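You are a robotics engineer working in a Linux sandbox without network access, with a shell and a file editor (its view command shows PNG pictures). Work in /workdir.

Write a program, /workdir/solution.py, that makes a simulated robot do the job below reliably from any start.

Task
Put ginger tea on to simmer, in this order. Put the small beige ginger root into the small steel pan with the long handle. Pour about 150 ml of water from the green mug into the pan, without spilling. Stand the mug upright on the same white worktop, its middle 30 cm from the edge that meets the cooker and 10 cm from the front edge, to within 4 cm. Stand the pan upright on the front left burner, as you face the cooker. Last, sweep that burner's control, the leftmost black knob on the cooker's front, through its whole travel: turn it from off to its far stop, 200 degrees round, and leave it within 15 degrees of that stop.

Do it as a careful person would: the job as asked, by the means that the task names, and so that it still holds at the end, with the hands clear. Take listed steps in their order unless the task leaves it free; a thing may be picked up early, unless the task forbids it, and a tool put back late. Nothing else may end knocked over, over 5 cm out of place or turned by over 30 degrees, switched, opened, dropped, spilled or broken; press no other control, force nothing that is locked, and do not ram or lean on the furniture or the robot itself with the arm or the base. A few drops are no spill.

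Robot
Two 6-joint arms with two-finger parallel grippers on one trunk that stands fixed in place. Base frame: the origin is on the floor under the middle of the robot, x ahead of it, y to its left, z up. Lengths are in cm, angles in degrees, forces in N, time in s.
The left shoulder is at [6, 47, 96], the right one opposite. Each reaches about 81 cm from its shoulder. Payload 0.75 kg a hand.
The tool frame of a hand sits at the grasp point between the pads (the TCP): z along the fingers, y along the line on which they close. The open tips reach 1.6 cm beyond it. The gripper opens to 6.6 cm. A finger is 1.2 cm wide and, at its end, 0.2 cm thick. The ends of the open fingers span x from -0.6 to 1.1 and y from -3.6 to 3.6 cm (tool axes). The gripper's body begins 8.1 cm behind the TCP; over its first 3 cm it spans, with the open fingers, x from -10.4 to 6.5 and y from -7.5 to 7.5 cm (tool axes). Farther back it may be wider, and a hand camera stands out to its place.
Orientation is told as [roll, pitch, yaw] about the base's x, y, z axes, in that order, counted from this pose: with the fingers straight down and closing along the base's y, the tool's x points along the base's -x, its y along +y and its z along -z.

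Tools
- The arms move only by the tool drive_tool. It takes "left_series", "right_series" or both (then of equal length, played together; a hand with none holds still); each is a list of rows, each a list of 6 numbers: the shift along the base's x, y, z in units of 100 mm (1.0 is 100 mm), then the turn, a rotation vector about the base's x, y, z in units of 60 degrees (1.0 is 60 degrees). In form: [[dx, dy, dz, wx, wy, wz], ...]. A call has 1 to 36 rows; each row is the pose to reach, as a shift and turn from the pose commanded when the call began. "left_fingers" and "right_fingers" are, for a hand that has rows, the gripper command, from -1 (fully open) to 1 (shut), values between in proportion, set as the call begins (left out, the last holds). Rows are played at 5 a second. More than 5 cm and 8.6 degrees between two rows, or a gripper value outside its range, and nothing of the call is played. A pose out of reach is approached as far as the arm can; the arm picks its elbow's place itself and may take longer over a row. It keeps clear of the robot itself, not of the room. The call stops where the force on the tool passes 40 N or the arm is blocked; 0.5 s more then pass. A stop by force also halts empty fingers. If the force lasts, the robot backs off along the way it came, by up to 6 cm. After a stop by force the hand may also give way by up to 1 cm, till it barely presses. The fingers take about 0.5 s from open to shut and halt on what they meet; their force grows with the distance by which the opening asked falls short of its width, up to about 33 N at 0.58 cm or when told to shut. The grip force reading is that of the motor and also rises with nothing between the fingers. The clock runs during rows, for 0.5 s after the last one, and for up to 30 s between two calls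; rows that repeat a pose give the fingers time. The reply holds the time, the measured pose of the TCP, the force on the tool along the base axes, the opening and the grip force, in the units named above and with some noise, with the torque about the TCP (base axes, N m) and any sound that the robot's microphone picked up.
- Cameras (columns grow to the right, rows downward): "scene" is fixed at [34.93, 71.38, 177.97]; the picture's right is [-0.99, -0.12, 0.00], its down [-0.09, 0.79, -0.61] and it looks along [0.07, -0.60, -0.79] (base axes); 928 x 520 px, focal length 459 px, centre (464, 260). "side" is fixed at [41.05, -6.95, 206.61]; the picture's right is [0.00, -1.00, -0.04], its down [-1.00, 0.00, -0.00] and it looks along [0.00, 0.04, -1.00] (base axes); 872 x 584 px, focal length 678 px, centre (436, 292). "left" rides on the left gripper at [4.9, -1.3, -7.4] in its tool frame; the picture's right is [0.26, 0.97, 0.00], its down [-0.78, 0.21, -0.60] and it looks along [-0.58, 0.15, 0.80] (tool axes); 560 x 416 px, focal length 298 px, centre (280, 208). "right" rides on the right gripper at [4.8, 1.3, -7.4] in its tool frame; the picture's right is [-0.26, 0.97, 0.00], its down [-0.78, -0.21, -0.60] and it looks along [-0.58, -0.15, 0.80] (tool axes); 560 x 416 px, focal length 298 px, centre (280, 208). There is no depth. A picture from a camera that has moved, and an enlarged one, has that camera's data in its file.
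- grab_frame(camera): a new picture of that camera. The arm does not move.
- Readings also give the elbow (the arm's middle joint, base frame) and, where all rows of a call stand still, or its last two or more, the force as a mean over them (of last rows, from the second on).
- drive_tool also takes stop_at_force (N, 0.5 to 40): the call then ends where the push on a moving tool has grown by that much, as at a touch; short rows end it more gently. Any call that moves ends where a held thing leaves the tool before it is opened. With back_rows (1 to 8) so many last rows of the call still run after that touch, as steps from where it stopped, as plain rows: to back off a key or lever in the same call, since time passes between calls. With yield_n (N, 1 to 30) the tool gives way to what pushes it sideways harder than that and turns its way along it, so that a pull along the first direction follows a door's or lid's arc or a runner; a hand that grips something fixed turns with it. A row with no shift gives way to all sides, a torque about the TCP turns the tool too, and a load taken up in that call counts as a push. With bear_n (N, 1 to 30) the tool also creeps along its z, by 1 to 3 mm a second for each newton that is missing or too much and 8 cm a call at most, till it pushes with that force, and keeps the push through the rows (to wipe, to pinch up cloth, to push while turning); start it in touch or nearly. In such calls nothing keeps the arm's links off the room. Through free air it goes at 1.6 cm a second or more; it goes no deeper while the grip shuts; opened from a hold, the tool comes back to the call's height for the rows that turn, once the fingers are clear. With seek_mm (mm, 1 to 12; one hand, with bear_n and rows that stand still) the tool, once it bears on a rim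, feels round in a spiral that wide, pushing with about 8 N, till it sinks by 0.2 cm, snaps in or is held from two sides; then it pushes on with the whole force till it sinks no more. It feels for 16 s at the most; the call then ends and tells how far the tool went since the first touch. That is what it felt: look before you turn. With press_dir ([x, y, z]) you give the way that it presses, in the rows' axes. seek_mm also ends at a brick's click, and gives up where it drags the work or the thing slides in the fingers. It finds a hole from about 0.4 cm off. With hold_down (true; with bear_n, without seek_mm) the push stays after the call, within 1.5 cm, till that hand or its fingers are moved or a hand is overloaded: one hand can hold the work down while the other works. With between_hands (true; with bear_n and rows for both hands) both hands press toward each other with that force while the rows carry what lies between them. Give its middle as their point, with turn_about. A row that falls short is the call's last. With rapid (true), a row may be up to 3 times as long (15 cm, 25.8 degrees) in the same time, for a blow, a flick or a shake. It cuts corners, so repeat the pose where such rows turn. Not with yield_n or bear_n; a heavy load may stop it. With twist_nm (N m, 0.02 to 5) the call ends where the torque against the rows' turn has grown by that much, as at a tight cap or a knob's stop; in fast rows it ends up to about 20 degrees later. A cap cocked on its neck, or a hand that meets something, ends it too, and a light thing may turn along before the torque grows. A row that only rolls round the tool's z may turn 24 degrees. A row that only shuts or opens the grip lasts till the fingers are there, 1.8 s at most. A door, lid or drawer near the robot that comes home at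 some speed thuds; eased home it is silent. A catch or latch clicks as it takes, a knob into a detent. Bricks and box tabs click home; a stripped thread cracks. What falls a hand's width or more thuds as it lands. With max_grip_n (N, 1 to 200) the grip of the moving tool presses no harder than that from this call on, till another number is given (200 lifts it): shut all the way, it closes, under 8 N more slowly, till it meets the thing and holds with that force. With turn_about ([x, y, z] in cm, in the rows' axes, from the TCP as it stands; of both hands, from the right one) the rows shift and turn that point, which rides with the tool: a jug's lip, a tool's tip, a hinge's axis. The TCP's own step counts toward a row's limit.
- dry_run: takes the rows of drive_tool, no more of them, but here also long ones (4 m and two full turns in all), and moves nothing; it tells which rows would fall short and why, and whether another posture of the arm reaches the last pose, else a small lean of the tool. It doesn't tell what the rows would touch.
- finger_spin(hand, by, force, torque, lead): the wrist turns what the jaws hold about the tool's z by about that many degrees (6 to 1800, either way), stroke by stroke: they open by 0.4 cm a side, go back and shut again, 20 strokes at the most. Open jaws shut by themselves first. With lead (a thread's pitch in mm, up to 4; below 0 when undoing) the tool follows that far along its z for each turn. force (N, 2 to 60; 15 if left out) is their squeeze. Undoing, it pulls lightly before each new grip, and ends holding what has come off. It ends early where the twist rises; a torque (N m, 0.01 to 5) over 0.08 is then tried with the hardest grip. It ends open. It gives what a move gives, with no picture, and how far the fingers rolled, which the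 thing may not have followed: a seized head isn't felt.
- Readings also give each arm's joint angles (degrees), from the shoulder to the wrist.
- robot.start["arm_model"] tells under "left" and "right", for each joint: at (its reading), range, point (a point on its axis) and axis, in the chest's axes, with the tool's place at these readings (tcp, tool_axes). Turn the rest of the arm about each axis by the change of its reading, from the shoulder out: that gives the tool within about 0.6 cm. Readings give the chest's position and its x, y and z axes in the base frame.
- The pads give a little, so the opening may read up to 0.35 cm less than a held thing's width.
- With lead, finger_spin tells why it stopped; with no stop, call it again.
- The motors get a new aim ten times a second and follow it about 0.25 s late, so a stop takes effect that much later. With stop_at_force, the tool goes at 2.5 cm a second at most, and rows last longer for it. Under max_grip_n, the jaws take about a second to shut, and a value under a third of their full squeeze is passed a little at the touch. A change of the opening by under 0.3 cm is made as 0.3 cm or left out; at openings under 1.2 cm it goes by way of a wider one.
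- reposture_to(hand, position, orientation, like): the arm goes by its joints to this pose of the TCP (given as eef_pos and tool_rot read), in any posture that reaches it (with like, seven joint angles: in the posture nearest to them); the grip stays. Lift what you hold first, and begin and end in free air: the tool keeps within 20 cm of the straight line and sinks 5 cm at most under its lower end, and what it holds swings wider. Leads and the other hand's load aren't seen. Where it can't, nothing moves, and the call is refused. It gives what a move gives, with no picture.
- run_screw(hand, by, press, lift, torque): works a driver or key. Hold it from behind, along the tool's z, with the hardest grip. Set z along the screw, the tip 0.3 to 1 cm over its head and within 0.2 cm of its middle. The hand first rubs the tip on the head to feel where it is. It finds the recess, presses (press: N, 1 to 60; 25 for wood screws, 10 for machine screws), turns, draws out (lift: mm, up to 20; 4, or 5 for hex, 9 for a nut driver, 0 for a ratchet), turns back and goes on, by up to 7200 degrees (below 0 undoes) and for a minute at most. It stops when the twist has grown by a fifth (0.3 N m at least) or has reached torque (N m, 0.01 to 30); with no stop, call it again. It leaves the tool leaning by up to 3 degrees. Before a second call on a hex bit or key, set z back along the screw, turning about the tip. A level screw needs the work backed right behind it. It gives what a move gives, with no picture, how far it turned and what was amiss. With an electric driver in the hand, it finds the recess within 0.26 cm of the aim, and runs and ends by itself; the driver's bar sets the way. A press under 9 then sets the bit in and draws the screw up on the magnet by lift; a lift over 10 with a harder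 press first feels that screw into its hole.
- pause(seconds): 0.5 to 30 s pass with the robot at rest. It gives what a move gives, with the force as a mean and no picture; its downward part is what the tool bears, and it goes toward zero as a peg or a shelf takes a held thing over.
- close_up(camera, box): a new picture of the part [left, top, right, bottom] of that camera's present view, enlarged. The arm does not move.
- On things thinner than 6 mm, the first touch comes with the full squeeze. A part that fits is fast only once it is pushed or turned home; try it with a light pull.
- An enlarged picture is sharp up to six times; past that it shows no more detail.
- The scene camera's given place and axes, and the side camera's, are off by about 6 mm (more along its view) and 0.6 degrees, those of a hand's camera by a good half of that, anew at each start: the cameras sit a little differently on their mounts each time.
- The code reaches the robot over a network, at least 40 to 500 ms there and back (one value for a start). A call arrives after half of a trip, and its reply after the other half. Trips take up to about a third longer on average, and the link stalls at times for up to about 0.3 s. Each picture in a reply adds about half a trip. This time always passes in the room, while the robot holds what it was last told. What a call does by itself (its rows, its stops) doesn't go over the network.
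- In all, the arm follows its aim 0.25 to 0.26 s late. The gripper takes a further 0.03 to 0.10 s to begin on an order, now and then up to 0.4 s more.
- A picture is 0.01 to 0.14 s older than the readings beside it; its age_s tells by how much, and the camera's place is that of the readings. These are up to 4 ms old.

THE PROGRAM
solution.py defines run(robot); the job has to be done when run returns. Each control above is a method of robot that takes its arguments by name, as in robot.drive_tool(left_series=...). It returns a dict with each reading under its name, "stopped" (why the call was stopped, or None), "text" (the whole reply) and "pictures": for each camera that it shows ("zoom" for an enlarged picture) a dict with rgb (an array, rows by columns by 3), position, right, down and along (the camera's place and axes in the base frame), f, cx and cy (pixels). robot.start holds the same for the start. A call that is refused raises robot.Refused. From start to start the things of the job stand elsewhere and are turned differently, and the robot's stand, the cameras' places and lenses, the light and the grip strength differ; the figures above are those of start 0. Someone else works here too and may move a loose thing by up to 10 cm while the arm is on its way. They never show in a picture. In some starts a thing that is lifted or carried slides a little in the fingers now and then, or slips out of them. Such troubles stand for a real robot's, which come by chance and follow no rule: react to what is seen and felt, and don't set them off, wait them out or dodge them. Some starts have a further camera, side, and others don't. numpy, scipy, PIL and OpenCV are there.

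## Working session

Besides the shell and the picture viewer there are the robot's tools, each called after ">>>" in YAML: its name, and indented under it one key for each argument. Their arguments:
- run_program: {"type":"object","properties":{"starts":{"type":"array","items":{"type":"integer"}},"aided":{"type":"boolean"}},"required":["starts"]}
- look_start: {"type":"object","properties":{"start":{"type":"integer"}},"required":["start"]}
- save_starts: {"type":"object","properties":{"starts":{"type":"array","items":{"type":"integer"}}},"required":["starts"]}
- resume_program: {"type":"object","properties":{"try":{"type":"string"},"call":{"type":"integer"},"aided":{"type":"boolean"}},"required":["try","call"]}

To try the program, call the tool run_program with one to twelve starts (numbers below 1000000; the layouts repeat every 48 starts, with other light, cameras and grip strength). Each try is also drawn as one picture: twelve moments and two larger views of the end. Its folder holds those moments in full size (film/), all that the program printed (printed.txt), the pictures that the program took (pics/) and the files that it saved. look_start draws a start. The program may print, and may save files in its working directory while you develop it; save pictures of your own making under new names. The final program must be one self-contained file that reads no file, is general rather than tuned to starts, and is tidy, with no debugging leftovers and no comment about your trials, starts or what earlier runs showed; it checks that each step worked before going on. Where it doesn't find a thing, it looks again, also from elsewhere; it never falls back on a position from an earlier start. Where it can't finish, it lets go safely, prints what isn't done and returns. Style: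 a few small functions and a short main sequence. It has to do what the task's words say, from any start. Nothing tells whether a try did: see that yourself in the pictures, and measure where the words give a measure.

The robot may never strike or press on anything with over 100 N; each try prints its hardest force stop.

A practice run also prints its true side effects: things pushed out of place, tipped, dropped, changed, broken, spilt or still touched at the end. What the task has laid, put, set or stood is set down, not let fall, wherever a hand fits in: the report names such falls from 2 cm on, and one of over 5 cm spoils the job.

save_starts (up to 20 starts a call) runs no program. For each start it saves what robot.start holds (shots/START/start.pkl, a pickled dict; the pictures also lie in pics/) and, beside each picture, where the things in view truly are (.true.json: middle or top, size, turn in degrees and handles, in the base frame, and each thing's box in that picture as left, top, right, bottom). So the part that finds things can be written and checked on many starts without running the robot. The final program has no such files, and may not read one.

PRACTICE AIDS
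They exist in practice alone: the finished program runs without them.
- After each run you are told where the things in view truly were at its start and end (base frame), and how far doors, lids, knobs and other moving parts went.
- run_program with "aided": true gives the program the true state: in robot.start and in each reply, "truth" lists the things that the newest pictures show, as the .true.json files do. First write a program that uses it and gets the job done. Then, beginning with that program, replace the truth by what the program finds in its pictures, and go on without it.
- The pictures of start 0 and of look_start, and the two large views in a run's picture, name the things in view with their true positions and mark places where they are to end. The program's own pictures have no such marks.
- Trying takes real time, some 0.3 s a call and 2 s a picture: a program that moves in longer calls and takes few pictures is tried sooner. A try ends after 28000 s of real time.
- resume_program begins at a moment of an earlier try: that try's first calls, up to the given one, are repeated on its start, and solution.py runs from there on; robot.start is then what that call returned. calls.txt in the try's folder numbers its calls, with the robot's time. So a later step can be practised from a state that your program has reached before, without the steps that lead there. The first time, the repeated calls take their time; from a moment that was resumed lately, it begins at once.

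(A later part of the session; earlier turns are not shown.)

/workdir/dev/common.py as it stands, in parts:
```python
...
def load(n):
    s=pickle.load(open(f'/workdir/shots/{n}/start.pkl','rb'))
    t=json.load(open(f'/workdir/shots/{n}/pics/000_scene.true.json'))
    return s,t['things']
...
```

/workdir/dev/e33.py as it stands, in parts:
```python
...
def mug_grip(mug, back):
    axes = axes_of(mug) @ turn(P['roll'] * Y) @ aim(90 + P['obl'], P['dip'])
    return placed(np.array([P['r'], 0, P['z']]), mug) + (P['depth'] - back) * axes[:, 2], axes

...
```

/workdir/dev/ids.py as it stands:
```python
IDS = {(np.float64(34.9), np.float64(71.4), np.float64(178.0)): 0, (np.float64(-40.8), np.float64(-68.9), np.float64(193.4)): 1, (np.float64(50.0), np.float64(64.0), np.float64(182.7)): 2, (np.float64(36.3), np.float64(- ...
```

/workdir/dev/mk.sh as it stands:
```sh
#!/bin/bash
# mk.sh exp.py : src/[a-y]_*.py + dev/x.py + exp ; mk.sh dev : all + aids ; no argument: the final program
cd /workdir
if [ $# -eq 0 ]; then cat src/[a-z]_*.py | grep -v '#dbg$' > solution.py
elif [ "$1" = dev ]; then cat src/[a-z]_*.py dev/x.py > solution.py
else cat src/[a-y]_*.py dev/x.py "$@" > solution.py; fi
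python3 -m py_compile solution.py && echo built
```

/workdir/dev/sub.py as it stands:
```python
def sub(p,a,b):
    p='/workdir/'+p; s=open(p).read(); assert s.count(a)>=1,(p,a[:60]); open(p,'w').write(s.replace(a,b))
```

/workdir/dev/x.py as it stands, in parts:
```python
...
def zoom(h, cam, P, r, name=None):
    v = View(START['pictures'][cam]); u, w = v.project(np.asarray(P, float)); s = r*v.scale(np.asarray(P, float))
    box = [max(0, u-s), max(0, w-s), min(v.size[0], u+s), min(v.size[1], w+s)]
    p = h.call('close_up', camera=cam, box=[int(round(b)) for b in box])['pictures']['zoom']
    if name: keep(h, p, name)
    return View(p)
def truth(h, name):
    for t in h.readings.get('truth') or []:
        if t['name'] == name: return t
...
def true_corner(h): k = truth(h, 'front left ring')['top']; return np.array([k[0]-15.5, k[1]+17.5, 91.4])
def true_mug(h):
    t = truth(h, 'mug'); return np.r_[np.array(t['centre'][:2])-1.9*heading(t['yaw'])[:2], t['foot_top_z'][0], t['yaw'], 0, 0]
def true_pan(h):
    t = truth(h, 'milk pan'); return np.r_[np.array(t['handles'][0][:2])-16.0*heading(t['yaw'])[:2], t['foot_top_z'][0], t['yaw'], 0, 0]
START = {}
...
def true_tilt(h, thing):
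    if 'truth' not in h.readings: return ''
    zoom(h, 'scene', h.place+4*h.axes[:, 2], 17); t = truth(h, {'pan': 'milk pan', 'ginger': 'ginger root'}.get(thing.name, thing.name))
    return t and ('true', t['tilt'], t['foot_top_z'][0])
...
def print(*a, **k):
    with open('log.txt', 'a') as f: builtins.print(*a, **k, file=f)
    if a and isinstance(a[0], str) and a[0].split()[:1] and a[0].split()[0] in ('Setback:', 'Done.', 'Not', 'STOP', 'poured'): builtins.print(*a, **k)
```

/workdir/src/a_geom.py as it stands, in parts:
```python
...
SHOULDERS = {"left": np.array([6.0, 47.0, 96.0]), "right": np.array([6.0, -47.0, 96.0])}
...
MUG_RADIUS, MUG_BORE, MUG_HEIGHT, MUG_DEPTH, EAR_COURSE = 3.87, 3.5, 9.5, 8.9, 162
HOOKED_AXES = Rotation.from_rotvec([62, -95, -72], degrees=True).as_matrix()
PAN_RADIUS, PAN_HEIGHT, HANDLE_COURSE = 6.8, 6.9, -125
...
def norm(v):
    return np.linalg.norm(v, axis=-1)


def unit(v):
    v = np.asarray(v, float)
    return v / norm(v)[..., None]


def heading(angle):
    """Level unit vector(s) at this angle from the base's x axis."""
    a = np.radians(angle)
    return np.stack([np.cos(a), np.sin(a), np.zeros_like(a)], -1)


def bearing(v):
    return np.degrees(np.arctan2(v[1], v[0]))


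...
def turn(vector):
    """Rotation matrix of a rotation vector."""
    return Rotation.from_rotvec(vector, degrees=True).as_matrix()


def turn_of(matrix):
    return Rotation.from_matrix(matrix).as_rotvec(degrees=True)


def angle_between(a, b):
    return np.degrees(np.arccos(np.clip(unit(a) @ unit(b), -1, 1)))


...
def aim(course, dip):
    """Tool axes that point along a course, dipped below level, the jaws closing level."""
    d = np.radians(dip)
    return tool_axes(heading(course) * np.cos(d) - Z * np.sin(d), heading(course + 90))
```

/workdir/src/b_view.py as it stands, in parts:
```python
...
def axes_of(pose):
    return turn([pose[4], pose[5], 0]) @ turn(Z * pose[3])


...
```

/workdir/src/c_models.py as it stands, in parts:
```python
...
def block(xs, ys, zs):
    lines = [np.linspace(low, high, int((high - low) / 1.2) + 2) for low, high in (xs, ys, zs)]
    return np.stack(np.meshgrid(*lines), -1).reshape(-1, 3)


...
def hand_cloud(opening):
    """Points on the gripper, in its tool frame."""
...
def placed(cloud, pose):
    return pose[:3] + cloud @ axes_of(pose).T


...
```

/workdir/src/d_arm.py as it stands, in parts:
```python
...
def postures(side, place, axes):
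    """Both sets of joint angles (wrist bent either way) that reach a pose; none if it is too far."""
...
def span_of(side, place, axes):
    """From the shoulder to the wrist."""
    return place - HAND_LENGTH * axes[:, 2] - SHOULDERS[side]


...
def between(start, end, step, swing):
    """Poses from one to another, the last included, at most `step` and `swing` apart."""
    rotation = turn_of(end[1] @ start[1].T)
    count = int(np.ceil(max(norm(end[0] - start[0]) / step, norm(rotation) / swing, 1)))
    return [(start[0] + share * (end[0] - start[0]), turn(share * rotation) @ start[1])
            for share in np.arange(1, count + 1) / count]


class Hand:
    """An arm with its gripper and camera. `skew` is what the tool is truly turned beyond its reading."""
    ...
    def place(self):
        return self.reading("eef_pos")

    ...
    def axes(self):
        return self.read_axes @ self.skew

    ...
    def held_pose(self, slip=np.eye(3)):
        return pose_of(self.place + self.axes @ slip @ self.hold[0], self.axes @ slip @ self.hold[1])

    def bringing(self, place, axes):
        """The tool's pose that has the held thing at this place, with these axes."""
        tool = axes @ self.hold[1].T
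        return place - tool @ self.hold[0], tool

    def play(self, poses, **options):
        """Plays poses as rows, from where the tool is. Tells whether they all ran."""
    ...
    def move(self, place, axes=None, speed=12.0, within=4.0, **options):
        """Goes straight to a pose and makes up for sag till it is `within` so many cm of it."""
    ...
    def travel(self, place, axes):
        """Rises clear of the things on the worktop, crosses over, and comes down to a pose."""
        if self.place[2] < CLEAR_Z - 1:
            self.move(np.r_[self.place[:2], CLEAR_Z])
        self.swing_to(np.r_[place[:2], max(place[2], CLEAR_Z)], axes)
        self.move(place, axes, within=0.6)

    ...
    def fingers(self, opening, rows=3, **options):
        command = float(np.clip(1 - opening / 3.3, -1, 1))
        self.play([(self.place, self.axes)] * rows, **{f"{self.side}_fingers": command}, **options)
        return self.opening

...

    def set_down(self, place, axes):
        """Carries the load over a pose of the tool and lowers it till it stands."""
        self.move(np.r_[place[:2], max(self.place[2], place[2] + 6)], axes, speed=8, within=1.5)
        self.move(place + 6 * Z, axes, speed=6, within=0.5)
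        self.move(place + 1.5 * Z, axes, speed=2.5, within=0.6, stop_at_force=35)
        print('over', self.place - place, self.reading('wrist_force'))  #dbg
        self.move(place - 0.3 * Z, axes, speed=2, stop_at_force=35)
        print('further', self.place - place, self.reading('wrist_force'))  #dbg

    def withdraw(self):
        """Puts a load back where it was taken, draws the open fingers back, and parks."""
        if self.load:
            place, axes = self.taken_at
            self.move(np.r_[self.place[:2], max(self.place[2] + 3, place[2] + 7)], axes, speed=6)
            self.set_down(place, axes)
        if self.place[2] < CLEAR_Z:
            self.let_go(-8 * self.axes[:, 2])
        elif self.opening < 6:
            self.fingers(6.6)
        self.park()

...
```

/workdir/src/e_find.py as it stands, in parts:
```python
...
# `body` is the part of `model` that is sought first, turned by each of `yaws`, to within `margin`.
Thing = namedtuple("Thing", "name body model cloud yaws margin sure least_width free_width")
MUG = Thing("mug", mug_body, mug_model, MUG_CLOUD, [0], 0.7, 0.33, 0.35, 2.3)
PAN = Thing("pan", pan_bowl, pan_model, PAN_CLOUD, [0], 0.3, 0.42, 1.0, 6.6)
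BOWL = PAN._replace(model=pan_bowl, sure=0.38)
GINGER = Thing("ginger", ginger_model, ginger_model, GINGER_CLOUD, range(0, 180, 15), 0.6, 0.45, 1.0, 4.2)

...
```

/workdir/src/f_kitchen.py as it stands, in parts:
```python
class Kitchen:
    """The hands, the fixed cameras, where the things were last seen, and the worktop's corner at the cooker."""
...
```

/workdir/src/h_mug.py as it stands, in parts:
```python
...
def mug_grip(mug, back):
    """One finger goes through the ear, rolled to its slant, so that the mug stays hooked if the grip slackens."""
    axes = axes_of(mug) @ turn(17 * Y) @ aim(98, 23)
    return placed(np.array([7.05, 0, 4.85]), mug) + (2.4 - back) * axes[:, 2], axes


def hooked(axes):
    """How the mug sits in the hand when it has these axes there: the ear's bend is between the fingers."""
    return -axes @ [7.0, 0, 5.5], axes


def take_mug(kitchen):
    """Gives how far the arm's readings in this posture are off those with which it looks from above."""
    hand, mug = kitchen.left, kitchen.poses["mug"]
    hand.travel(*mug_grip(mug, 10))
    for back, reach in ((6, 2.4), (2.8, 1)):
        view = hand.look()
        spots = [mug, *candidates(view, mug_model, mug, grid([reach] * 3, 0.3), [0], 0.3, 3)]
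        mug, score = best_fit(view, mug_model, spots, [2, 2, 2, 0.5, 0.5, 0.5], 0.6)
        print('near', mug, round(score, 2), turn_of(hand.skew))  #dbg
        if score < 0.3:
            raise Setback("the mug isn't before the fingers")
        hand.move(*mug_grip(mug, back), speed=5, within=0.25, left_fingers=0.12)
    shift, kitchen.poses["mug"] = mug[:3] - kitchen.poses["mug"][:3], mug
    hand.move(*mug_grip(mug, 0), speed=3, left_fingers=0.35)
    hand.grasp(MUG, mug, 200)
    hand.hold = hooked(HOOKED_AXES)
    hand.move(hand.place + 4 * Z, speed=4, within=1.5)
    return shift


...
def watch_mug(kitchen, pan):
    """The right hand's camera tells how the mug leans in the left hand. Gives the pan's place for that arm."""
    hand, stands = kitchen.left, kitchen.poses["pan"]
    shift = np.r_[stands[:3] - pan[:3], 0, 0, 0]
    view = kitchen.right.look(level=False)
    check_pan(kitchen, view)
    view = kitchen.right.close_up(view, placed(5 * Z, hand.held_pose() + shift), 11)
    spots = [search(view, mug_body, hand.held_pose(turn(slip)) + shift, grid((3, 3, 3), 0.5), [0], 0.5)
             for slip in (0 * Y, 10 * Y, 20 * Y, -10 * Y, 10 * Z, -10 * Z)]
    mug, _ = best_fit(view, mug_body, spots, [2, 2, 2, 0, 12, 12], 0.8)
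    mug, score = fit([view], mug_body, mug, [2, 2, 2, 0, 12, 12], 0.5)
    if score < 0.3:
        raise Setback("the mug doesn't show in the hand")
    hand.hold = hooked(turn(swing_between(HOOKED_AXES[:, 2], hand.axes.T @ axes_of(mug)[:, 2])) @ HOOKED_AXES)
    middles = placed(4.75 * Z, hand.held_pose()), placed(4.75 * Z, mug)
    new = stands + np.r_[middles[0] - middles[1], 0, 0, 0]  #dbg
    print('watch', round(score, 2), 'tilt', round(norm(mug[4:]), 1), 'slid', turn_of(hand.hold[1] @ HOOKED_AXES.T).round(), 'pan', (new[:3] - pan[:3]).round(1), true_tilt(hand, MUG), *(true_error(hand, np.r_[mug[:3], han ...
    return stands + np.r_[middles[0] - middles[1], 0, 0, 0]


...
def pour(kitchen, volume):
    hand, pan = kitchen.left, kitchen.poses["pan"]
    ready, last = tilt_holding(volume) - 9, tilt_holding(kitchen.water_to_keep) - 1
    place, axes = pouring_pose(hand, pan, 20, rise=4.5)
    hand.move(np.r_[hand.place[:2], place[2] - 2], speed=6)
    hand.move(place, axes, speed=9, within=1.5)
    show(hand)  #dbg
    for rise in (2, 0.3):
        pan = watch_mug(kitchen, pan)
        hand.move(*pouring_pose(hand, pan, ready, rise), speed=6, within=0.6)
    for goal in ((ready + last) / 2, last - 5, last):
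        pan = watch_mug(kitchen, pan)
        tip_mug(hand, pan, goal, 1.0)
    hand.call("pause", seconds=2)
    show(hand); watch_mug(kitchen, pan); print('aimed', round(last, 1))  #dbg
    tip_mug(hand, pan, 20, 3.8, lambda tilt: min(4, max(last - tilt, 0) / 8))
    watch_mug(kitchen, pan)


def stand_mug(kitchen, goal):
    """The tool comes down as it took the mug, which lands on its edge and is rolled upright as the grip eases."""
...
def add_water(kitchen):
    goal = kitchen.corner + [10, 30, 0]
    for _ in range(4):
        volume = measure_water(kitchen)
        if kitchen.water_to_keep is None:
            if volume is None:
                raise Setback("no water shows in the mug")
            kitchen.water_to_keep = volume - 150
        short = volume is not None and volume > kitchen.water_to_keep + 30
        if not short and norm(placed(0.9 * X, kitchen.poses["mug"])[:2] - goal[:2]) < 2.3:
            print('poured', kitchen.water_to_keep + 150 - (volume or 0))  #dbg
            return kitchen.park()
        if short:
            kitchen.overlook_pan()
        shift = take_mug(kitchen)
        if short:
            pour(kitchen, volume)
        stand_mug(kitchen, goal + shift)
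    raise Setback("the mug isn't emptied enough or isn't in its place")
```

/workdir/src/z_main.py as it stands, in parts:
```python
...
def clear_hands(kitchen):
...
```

```bash
cd /workdir/dev && cat > t33.py <<'EOF'
from pv import *
np.set_printoptions(precision=1, suppress=True, linewidth=200)
class H(Hand):
    def __init__(s): s.side='left'; s.hold=hooked(HOOKED_AXES)
h=H()
print('HOOKED', HOOKED_AXES.round(2))
g=mug_grip(np.zeros(6),0); print('nominal', (g[1].T).round(2), turn_of(HOOKED_AXES@g[1]))
def pp(hand, pan, tilt, ear, rise=0.0, dc=0):
    course = bearing(pan[:3] - SHOULDERS[hand.side])+dc
    ahead, left = heading(course), heading(course + 90)
    lean = turn(-ahead * tilt)
    aside = MUG_HEIGHT / 2 * np.sin(np.radians(max(tilt, 30))) + 0.6
    edge = pan[:3] - aside * left - 0.3 * rise * ahead + (PAN_HEIGHT + 0.6 + rise) * Z
    return hand.bringing(edge - MUG_RADIUS * lean @ left, lean @ turn(Z * (course + ear)))
for C in [(31,-19),(31,6),(36,-14),(41,-9)]:
  pan=np.r_[C[0]+26,C[1]+17,91.4,-125,0,0]
  for ear,dc in ((246,0),(235,0),(225,0),(235,12),(225,20)):
    s=''
    for tilt,rise in ((20,4.5),(36,0.3),(55,0),(70,0)):
        p,a=pp(h,pan,tilt,ear,rise,dc); q=postures('left',p,a)
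        b=max(q,key=wrist_ease) if q else np.zeros(7)
        s+=f" | dip {angle_between(Z,a[:,2])-90:4.0f} z {p[2]-91.4:4.1f} span {norm(span_of('left',p,a)):4.1f} w {b[4]:4.0f} {b[5]:4.0f} {b[6]:4.0f}"
    print(C,ear,dc,s)
EOF
python3 t33.py
```

```text
HOOKED [[-0.3 -0.2 -0.9]
 [-0.9  0.1  0.3]
 [ 0.1  1.  -0.2]]
nominal [[-0.2 -0.4 -0.9]
 [-0.9 -0.1  0.3]
 [-0.2  0.9 -0.3]] [-15.6  12.9  -6.2]
(31, -19) 246 0  | dip    2 z 20.7 span 52.2 w  -74  -32   69 | dip   -6 z 18.3 span 52.0 w  -56  -40   64 | dip  -15 z 19.1 span 51.7 w  -42  -48   69 | dip  -22 z 19.0 span 51.4 w  -32  -53   75
(31, -19) 235 0  | dip   -1 z 20.5 span 52.8 w  103   47 -112 | dip  -11 z 17.9 span 52.7 w  121   55 -116 | dip  -23 z 18.5 span 52.3 w  -43  -62   67 | dip  -31 z 18.4 span 52.1 w  -32  -67   72
(31, -19) 225 0  | dip   -3 z 20.2 span 54.2 w  101   59 -111 | dip  -16 z 17.4 span 54.1 w  118   66 -115 | dip  -29 z 17.9 span 53.8 w  135   73 -113 | dip  -39 z 17.7 span 53.6 w  148   78 -110
(31, -19) 235 12  | dip   -1 z 20.5 span 52.5 w  -66  -31   59 | dip  -11 z 17.9 span 51.9 w  -44  -43   50 | dip  -23 z 18.5 span 51.4 w  -28  -54   52 | dip  -31 z 18.4 span 51.2 w  -17  -62   56
(31, -19) 225 20  | dip   -3 z 20.2 span 52.9 w  -63  -34   54 | dip  -16 z 17.4 span 52.2 w  -40  -48   43 | dip  -29 z 17.9 span 52.0 w  -24  -62   43 | dip  -39 z 17.7 span 52.2 w  -13  -71   47
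(31, 6) 246 0  | dip    2 z 20.7 span 38.9 w  -57  -37   48 | dip   -6 z 18.3 span 38.2 w  -45  -51   48 | dip  -15 z 19.1 span 37.7 w  -36  -62   58 | dip  -22 z 19.0 span 37.3 w  -29  -69   66
(31, 6) 235 0  | dip   -1 z 20.5 span 39.4 w  -66  -53   51 | dip  -11 z 17.9 span 38.7 w  128   66 -131 | dip  -23 z 18.5 span 38.2 w  140   77 -124 | dip  -31 z 18.4 span 37.9 w  149   85 -117
(31, 6) 225 0  | dip   -3 z 20.2 span 40.6 w  108   66 -128 | dip  -16 z 17.4 span 40.1 w  121   78 -132 | dip  -29 z 17.9 span 39.6 w  135   89 -126 | dip  -39 z 17.7 span 39.3 w  146   97 -120
(31, 6) 235 12  | dip   -1 z 20.5 span 39.1 w  -48  -39   38 | dip  -11 z 17.9 span 37.9 w  -35  -56   36 | dip  -23 z 18.5 span 37.2 w  -25  -71   43 | dip  -31 z 18.4 span 36.9 w  -16  -81   51
(31, 6) 225 20  | dip   -3 z 20.2 span 39.3 w  -47  -43   34 | dip  -16 z 17.4 span 38.1 w  -33  -63   30 | dip  -29 z 17.9 span 37.7 w  -22  -80   35 | dip  -39 z 17.7 span 37.8 w  -12  -92   42
(36, -14) 246 0  | dip    2 z 20.7 span 52.7 w  -75  -32   70 | dip   -6 z 18.3 span 52.5 w  -56  -40   65 | dip  -15 z 19.1 span 52.2 w  -42  -47   70 | dip  -22 z 19.0 span 51.9 w  -32  -53   75
(36, -14) 235 0  | dip   -1 z 20.5 span 53.3 w  103   47 -111 | dip  -11 z 17.9 span 53.2 w  120   54 -115 | dip  -23 z 18.5 span 52.8 w  -44  -61   68 | dip  -31 z 18.4 span 52.6 w  -32  -66   72
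(36, -14) 225 0  | dip   -3 z 20.2 span 54.7 w  100   59 -110 | dip  -16 z 17.4 span 54.6 w  117   66 -114 | dip  -29 z 17.9 span 54.3 w  134   72 -113 | dip  -39 z 17.7 span 54.1 w  -33  -77   71
(36, -14) 235 12  | dip   -1 z 20.5 span 53.0 w  -67  -31   60 | dip  -11 z 17.9 span 52.4 w  -44  -43   51 | dip  -23 z 18.5 span 51.9 w  -29  -54   53 | dip  -31 z 18.4 span 51.7 w  -18  -62   57
(36, -14) 225 20  | dip   -3 z 20.2 span 53.4 w  -64  -34   55 | dip  -16 z 17.4 span 52.7 w  -41  -48   44 | dip  -29 z 17.9 span 52.5 w  -24  -61   44 | dip  -39 z 17.7 span 52.6 w  -13  -70   47
(41, -9) 246 0  | dip    2 z 20.7 span 53.8 w  -78  -31   74 | dip   -6 z 18.3 span 53.6 w  -58  -39   68 | dip  -15 z 19.1 span 53.3 w  -44  -46   72 | dip  -22 z 19.0 span 53.1 w  -33  -51   77
(41, -9) 235 0  | dip   -1 z 20.5 span 54.4 w  101   46 -108 | dip  -11 z 17.9 span 54.3 w  119   53 -113 | dip  -23 z 18.5 span 54.0 w  -44  -59   70 | dip  -31 z 18.4 span 53.8 w  -32  -64   73
(41, -9) 225 0  | dip   -3 z 20.2 span 55.8 w   99   59 -108 | dip  -16 z 17.4 span 55.8 w  116   64 -112 | dip  -29 z 17.9 span 55.4 w  134   70 -111 | dip  -39 z 17.7 span 55.2 w  -33  -75   72
(41, -9) 235 12  | dip   -1 z 20.5 span 54.1 w  -70  -30   64 | dip  -11 z 17.9 span 53.6 w  -46  -41   53 | dip  -23 z 18.5 span 53.1 w  -29  -52   54 | dip  -31 z 18.4 span 52.9 w  -18  -60   57
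(41, -9) 225 20  | dip   -3 z 20.2 span 54.5 w  -67  -33   59 | dip  -16 z 17.4 span 53.9 w  -42  -46   46 | dip  -29 z 17.9 span 53.7 w  -25  -59   45 | dip  -39 z 17.7 span 53.8 w  -13  -68   47
```

```bash
cd /workdir/dev && cp -r ../src ../dev/src_v1 && cat > ed.py <<'EOF'
from sub import sub
sub('src/h_mug.py', '''    axes = axes_of(mug) @ turn(17 * Y) @ aim(98, 23)
    return placed(np.array([7.05, 0, 4.85]), mug) + (2.4 - back) * axes[:, 2], axes''',
'''    axes = axes_of(mug) @ turn(17 * Y) @ aim(108, 23)
    return placed(np.array([7.05, 0, 4.85]), mug) + (3.1 - back) * axes[:, 2], axes''')
sub('src/h_mug.py', '''    hand.travel(*mug_grip(mug, 10))
    for back, reach in ((6, 2.4), (2.8, 1)):''', '''    hand.travel(*mug_grip(mug, 10.7))
    for back, reach in ((6.7, 2.4), (3.5, 1)):''')
sub('src/h_mug.py', '''    hand.move(hand.place + 4 * Z, speed=4, within=1.5)
    return shift''', '''    hand.move(*hand.carrying(*hand.taken_at), speed=6, within=1.5)
    return shift''')
sub('src/h_mug.py', '''    hand.move(np.r_[hand.place[:2], place[2] - 2], speed=6)
''', '''    hand.move(np.r_[hand.place[:2], place[2] - 2], speed=6)
''')
sub('src/h_mug.py', "for slip in (0 * Y, 10 * Y, 20 * Y, -10 * Y, 10 * Z, -10 * Z)]", "for slip in (*np.outer(range(-10, 40, 10), Y), 10 * Z, -10 * Z)]")
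sub('src/h_mug.py', '''        if short:
            pour(kitchen, volume)
        stand_mug(kitchen, goal + shift)
''', '''        try:
            if short:
                pour(kitchen, volume)
        finally:
            if kitchen.left.load:
                stand_mug(kitchen, goal + shift)
''')
sub('src/d_arm.py', '''    def set_down(self, place, axes):
        """Carries the load over a pose of the tool and lowers it till it stands."""
        self.move(np.r_[place[:2], max(self.place[2], place[2] + 6)], axes, speed=8, within=1.5)
        self.move(place + 6 * Z, axes, speed=6, within=0.5)
''', '''    def carrying(self, place, axes):
        """The pose above this one in which the load is carried, tipped back if it could slide off the fingertips."""
        return place + (6 + self.load.tip / 6) * Z, turn(self.load.tip * unit(np.cross(axes[:, 2], Z))) @ axes

    def set_down(self, place, axes):
        """Carries the load over a pose of the tool and lowers it till it stands."""
        over, tipped = self.carrying(place, axes)
        self.move(np.r_[over[:2], max(self.place[2], over[2])], tipped, speed=8, within=1.5)
        self.move(over, tipped, speed=6, within=0.5)
''')
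sub('src/d_arm.py', '''            self.move(np.r_[self.place[:2], max(self.place[2] + 3, place[2] + 7)], axes, speed=6)
''', '''            self.move(np.r_[self.place[:2], max(self.place[2] + 3, place[2] + 7)], speed=6)
''')
sub('src/e_find.py', 'least_width free_width")', 'least_width free_width tip")')
sub('src/e_find.py', '0.35, 2.3)', '0.35, 2.3, 30)')
sub('src/e_find.py', '1.0, 6.6)', '1.0, 6.6, 0)')
sub('src/e_find.py', '1.0, 4.2)', '1.0, 4.2, 0)')
EOF
python3 ed.py; cat sub.py; cat > t34.py <<'EOF'
from pv import *
np.set_printoptions(precision=1, suppress=True, linewidth=200)
class H(Hand):
    def __init__(s): s.side='left'; s.hold=hooked(HOOKED_AXES); s.load=MUG
h=H()
for C in [(31,-19),(31,-9),(31,6),(36,-14),(36,6),(41,-9)]:
  for name,mug in (('start',np.r_[C[0]+9,C[1]+21,91.4,150,0,0]),('goal',np.r_[C[0]+10.9,C[1]+29.7,91.4,162,0,0])):
    s=''
    for p,a in (mug_grip(mug,10.7),mug_grip(mug,0),h.carrying(*mug_grip(mug,0))):
        q=postures('left',p,a)
        b=max(q,key=wrist_ease) if q else np.zeros(7)
        s+=f" | dip {angle_between(Z,a[:,2])-90:4.0f} span {norm(span_of('left',p,a)):4.1f} q {b[[0,1,3,4,5,6]].round()}"
    print(C,name,s)
EOF
python3 t34.py
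```

```text
def sub(p,a,b):
    p='/workdir/'+p; s=open(p).read(); assert s.count(a)>=1,(p,a[:60]); open(p,'w').write(s.replace(a,b))
(31, -19) start  | dip   17 span 35.3 q [ 26.  12. 120. -90. -64.  34.] | dip   17 span 39.4 q [ 41.  22. 110. -79. -54.  32.] | dip  -13 span 39.3 q [ 40.  21. 110. -57. -75.  23.]
(31, -19) goal  | dip   17 span 28.9 q [ 16.   2. 134. -86. -63.  30.] | dip   17 span 33.3 q [ 33.  14. 125. -71. -52.  24.] | dip  -13 span 33.2 q [ 33.  13. 125. -52. -76.  16.]
(31, -9) start  | dip   17 span 32.3 q [  10.    7.  127. -100.  -76.   31.] | dip   17 span 33.8 q [ 27.  15. 123. -86. -63.  27.] | dip  -13 span 33.8 q [ 27.  14. 123. -66. -86.  23.]
(31, -9) goal  | dip   17 span 27.9 q [  -5.   -0.  137. -101.  -77.   28.] | dip   17 span 29.2 q [ 16.   8. 134. -83. -63.  23.] | dip  -13 span 29.2 q [ 16.   7. 134. -65. -87.  19.]
(31, 6) start  | dip   17 span 33.3 q [ -18.    9.  125.   61.   95. -155.] | dip   17 span 30.1 q [   1.   10.  132. -105.  -80.   22.] | dip  -13 span 30.2 q [   0.    9.  131.   94.  104. -156.]
(31, 6) goal  | dip   17 span 32.7 q [ -33.    8.  126.   59.   97. -156.] | dip   17 span 28.9 q [ -14.    8.  134. -107.  -82.   21.] | dip  -13 span 29.1 q [ -15.    7.  134.   91.  106. -156.]
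(36, -14) start  | dip   17 span 38.1 q [ 16.  16. 113. -97. -72.  37.] | dip   17 span 40.5 q [ 30.  24. 107. -87. -61.  35.] | dip  -13 span 40.5 q [ 30.  23. 107. -64. -81.  28.]
(36, -14) goal  | dip   17 span 32.7 q [  5.   8. 126. -95. -71.  32.] | dip   17 span 35.4 q [ 22.  17. 120. -82. -59.  28.] | dip  -13 span 35.4 q [ 21.  16. 120. -61. -81.  22.]
(36, 6) start  | dip   17 span 38.0 q [ -15.   16.  114.   63.   95. -151.] | dip   17 span 35.0 q [   1.   16.  121. -106.  -81.   26.] | dip  -13 span 35.2 q [   0.   15.  120.   95.  104. -151.]
(36, 6) goal  | dip   17 span 36.8 q [ -29.   14.  116.   62.   95. -152.] | dip   17 span 33.7 q [ -12.   15.  124. -106.  -82.   25.] | dip  -13 span 33.8 q [ -13.   14.  123.   94.  104. -153.]
(41, -9) start  | dip   17 span 41.9 q [   7.   22.  104.   77.   79. -141.] | dip   17 span 42.8 q [ 21.  27. 101. -94. -68.  38.] | dip  -13 span 42.8 q [  21.   26.  101.  109.   87. -147.]
(41, -9) goal  | dip   17 span 37.5 q [  -3.   15.  115.   78.   77. -145.] | dip   17 span 38.8 q [ 12.  22. 112. -91. -66.  33.] | dip  -13 span 38.7 q [  12.   21.  112.  111.   86. -152.]
```

```bash
cd /workdir/dev && cat > t35.py <<'EOF'
from pv import *
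np.set_printoptions(precision=2, suppress=True, linewidth=200)
cam=block((4.45,6.5),(-2.2,-0.4),(-9.0,-7.1))
rail=block((-3, 3), (-7.7, 7.7), (-11, -7.2))
for roll,obl,dip,z,depth in ((17,8,23,4.85,2.4),(17,18,23,4.85,3.1),(17,18,26,4.85,3.1),(17,18,26,5.0,3.1),(17,26,23,4.85,2.4),(26,26,23,4.4,2.4),(26,8,23,4.4,2.4),(35,8,23,4.1,2.4)):
    a=turn(roll*Y)@aim(90+obl,dip); p=np.array([7.05,0,z])+depth*a[:,2]
    print(roll,obl,dip,z,depth,'dip',round(angle_between(Z,a[:,2])-90),'cam',(p+cam@a.T)[:,2].min().round(2),'rail',(p+rail@a.T)[:,2].min().round(2),'tip',p+1.6*a[:,2], 'rail-mug',norm((p+hand_cloud(3)@a.T)[:,:2]).min().round(2), a[2])
EOF
python3 t35.py
```

```text
17 8 23 4.85 2.4 dip 20 cam -0.03 rail 1.55 tip [6.1  3.65 3.51] rail-mug 3.67 [-0.9   0.29 -0.34]
17 18 23 4.85 3.1 dip 17 cam -0.55 rail 1.15 tip [5.23 4.11 3.48] rail-mug 3.47 [-0.92  0.28 -0.29]
17 18 26 4.85 3.1 dip 20 cam -0.25 rail 1.4 tip [5.2  4.02 3.26] rail-mug 3.5 [-0.9   0.28 -0.34]
17 18 26 5.0 3.1 dip 20 cam -0.1 rail 1.55 tip [5.2  4.02 3.41] rail-mug 3.5 [-0.9   0.28 -0.34]
17 26 23 4.85 2.4 dip 15 cam -0.57 rail 1.26 tip [5.05 3.31 3.83] rail-mug 3.74 [-0.93  0.26 -0.26]
26 26 23 4.4 2.4 dip 10 cam -1.51 rail -0.5 tip [4.91 3.31 3.7 ] rail-mug 3.59 [-0.9   0.39 -0.17]
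26 8 23 4.4 2.4 dip 17 cam -0.7 rail -0.08 tip [5.9  3.65 3.22] rail-mug 3.53 [-0.85  0.43 -0.3 ]
35 8 23 4.1 2.4 dip 14 cam -1.09 rail -1.45 tip [5.73 3.65 3.11] rail-mug 3.48 [-0.79  0.57 -0.25]
```

```bash
cd /workdir/dev && cat > ed.py <<'EOF'
from sub import sub
sub('src/h_mug.py', 'aim(108, 23)', 'aim(108, 26)')
sub('src/h_mug.py', '[7.05, 0, 4.85]', '[7.05, 0, 4.95]')
sub('src/e_find.py', '0.35, 2.3, 30)', '0.35, 2.3, 32)')
EOF
python3 ed.py
cat > e34.py <<'EOF'

WHEN = [None]
def slack(h, tag):
    if WHEN[0] != tag: return
    WHEN[0] = None
    before = true_tilt(h, MUG)
    load, h.load = h.load, None
    h.fingers(h.opening + 0.5, rows=1); h.fingers(0, rows=5); h.load = load
    builtins.print('slack', tag, 'dip', round(angle_between(Z, h.axes[:, 2]) - 90), before, true_tilt(h, MUG), h.opening)
_move = Hand.move
def move(self, place, axes=None, **k):
    if self.load and k.get('speed') == 6 and k.get('within') == 1.5:
        if WHEN[0] == 'mid':
            poses = between((self.place, self.axes), (place, axes), 1.2, 3.6)
            self.play(poses[:len(poses) // 2]); slack(self, 'mid')
        _move(self, place, axes, **k); slack(self, 'top')
        zoom(self, 'scene', self.place, 14); t = truth(self, 'mug')
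        builtins.print('scooped', (self.axes.T @ (np.array(t['centre']) - self.place)).round(1), 'expected', (self.hold[0] + self.hold[1] @ [1.9, 0, 4.75]).round(1), 'tilt', t['tilt'], round(norm(self.held_pose()[4:])), 'w', self.opening)
        return
    return _move(self, place, axes, **k)
Hand.move = move
_watch = watch_mug
N = [0]
def watch_mug(kitchen, pan):
    N[0] += 1; slack(kitchen.left, f'w{N[0]}')
    return _watch(kitchen, pan)
_stand = stand_mug
def stand_mug(kitchen, goal):
    slack(kitchen.left, 'stand'); _stand(kitchen, goal)

def run(robot):
    START.update(robot.start)
    start = IDS[tuple(round(x, 1) for x in robot.start['pictures']['scene']['position'])]
    WHEN[0] = PLAN[start]
    K = Kitchen(robot); K.cameras = ['scene']
    K.corner = true_corner(K.left)
    K.poses['mug'] = true_mug(K.left); K.poses['pan'] = true_pan(K.left)
    try: add_water(K)
    except Setback as e: builtins.print('Setback', e); clear_hands(K)
    zoom(K.left, 'scene', K.corner + [10, 30, 4], 14); t = truth(K.left, 'mug')
    builtins.print('mug off', (np.array(t['centre']) - K.corner - [10, 30, 0])[:2].round(1), t['yaw'], t['tilt'])
EOF
echo "PLAN = {0: 'mid', 6: 'mid', 23: 'top', 2: 'w1', 3: 'w2', 1: 'w4', 27: 'stand', 17: None}" > v34.py; ./mk.sh dev/ids.py dev/e34.py dev/v34.py
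```

```text
built
```

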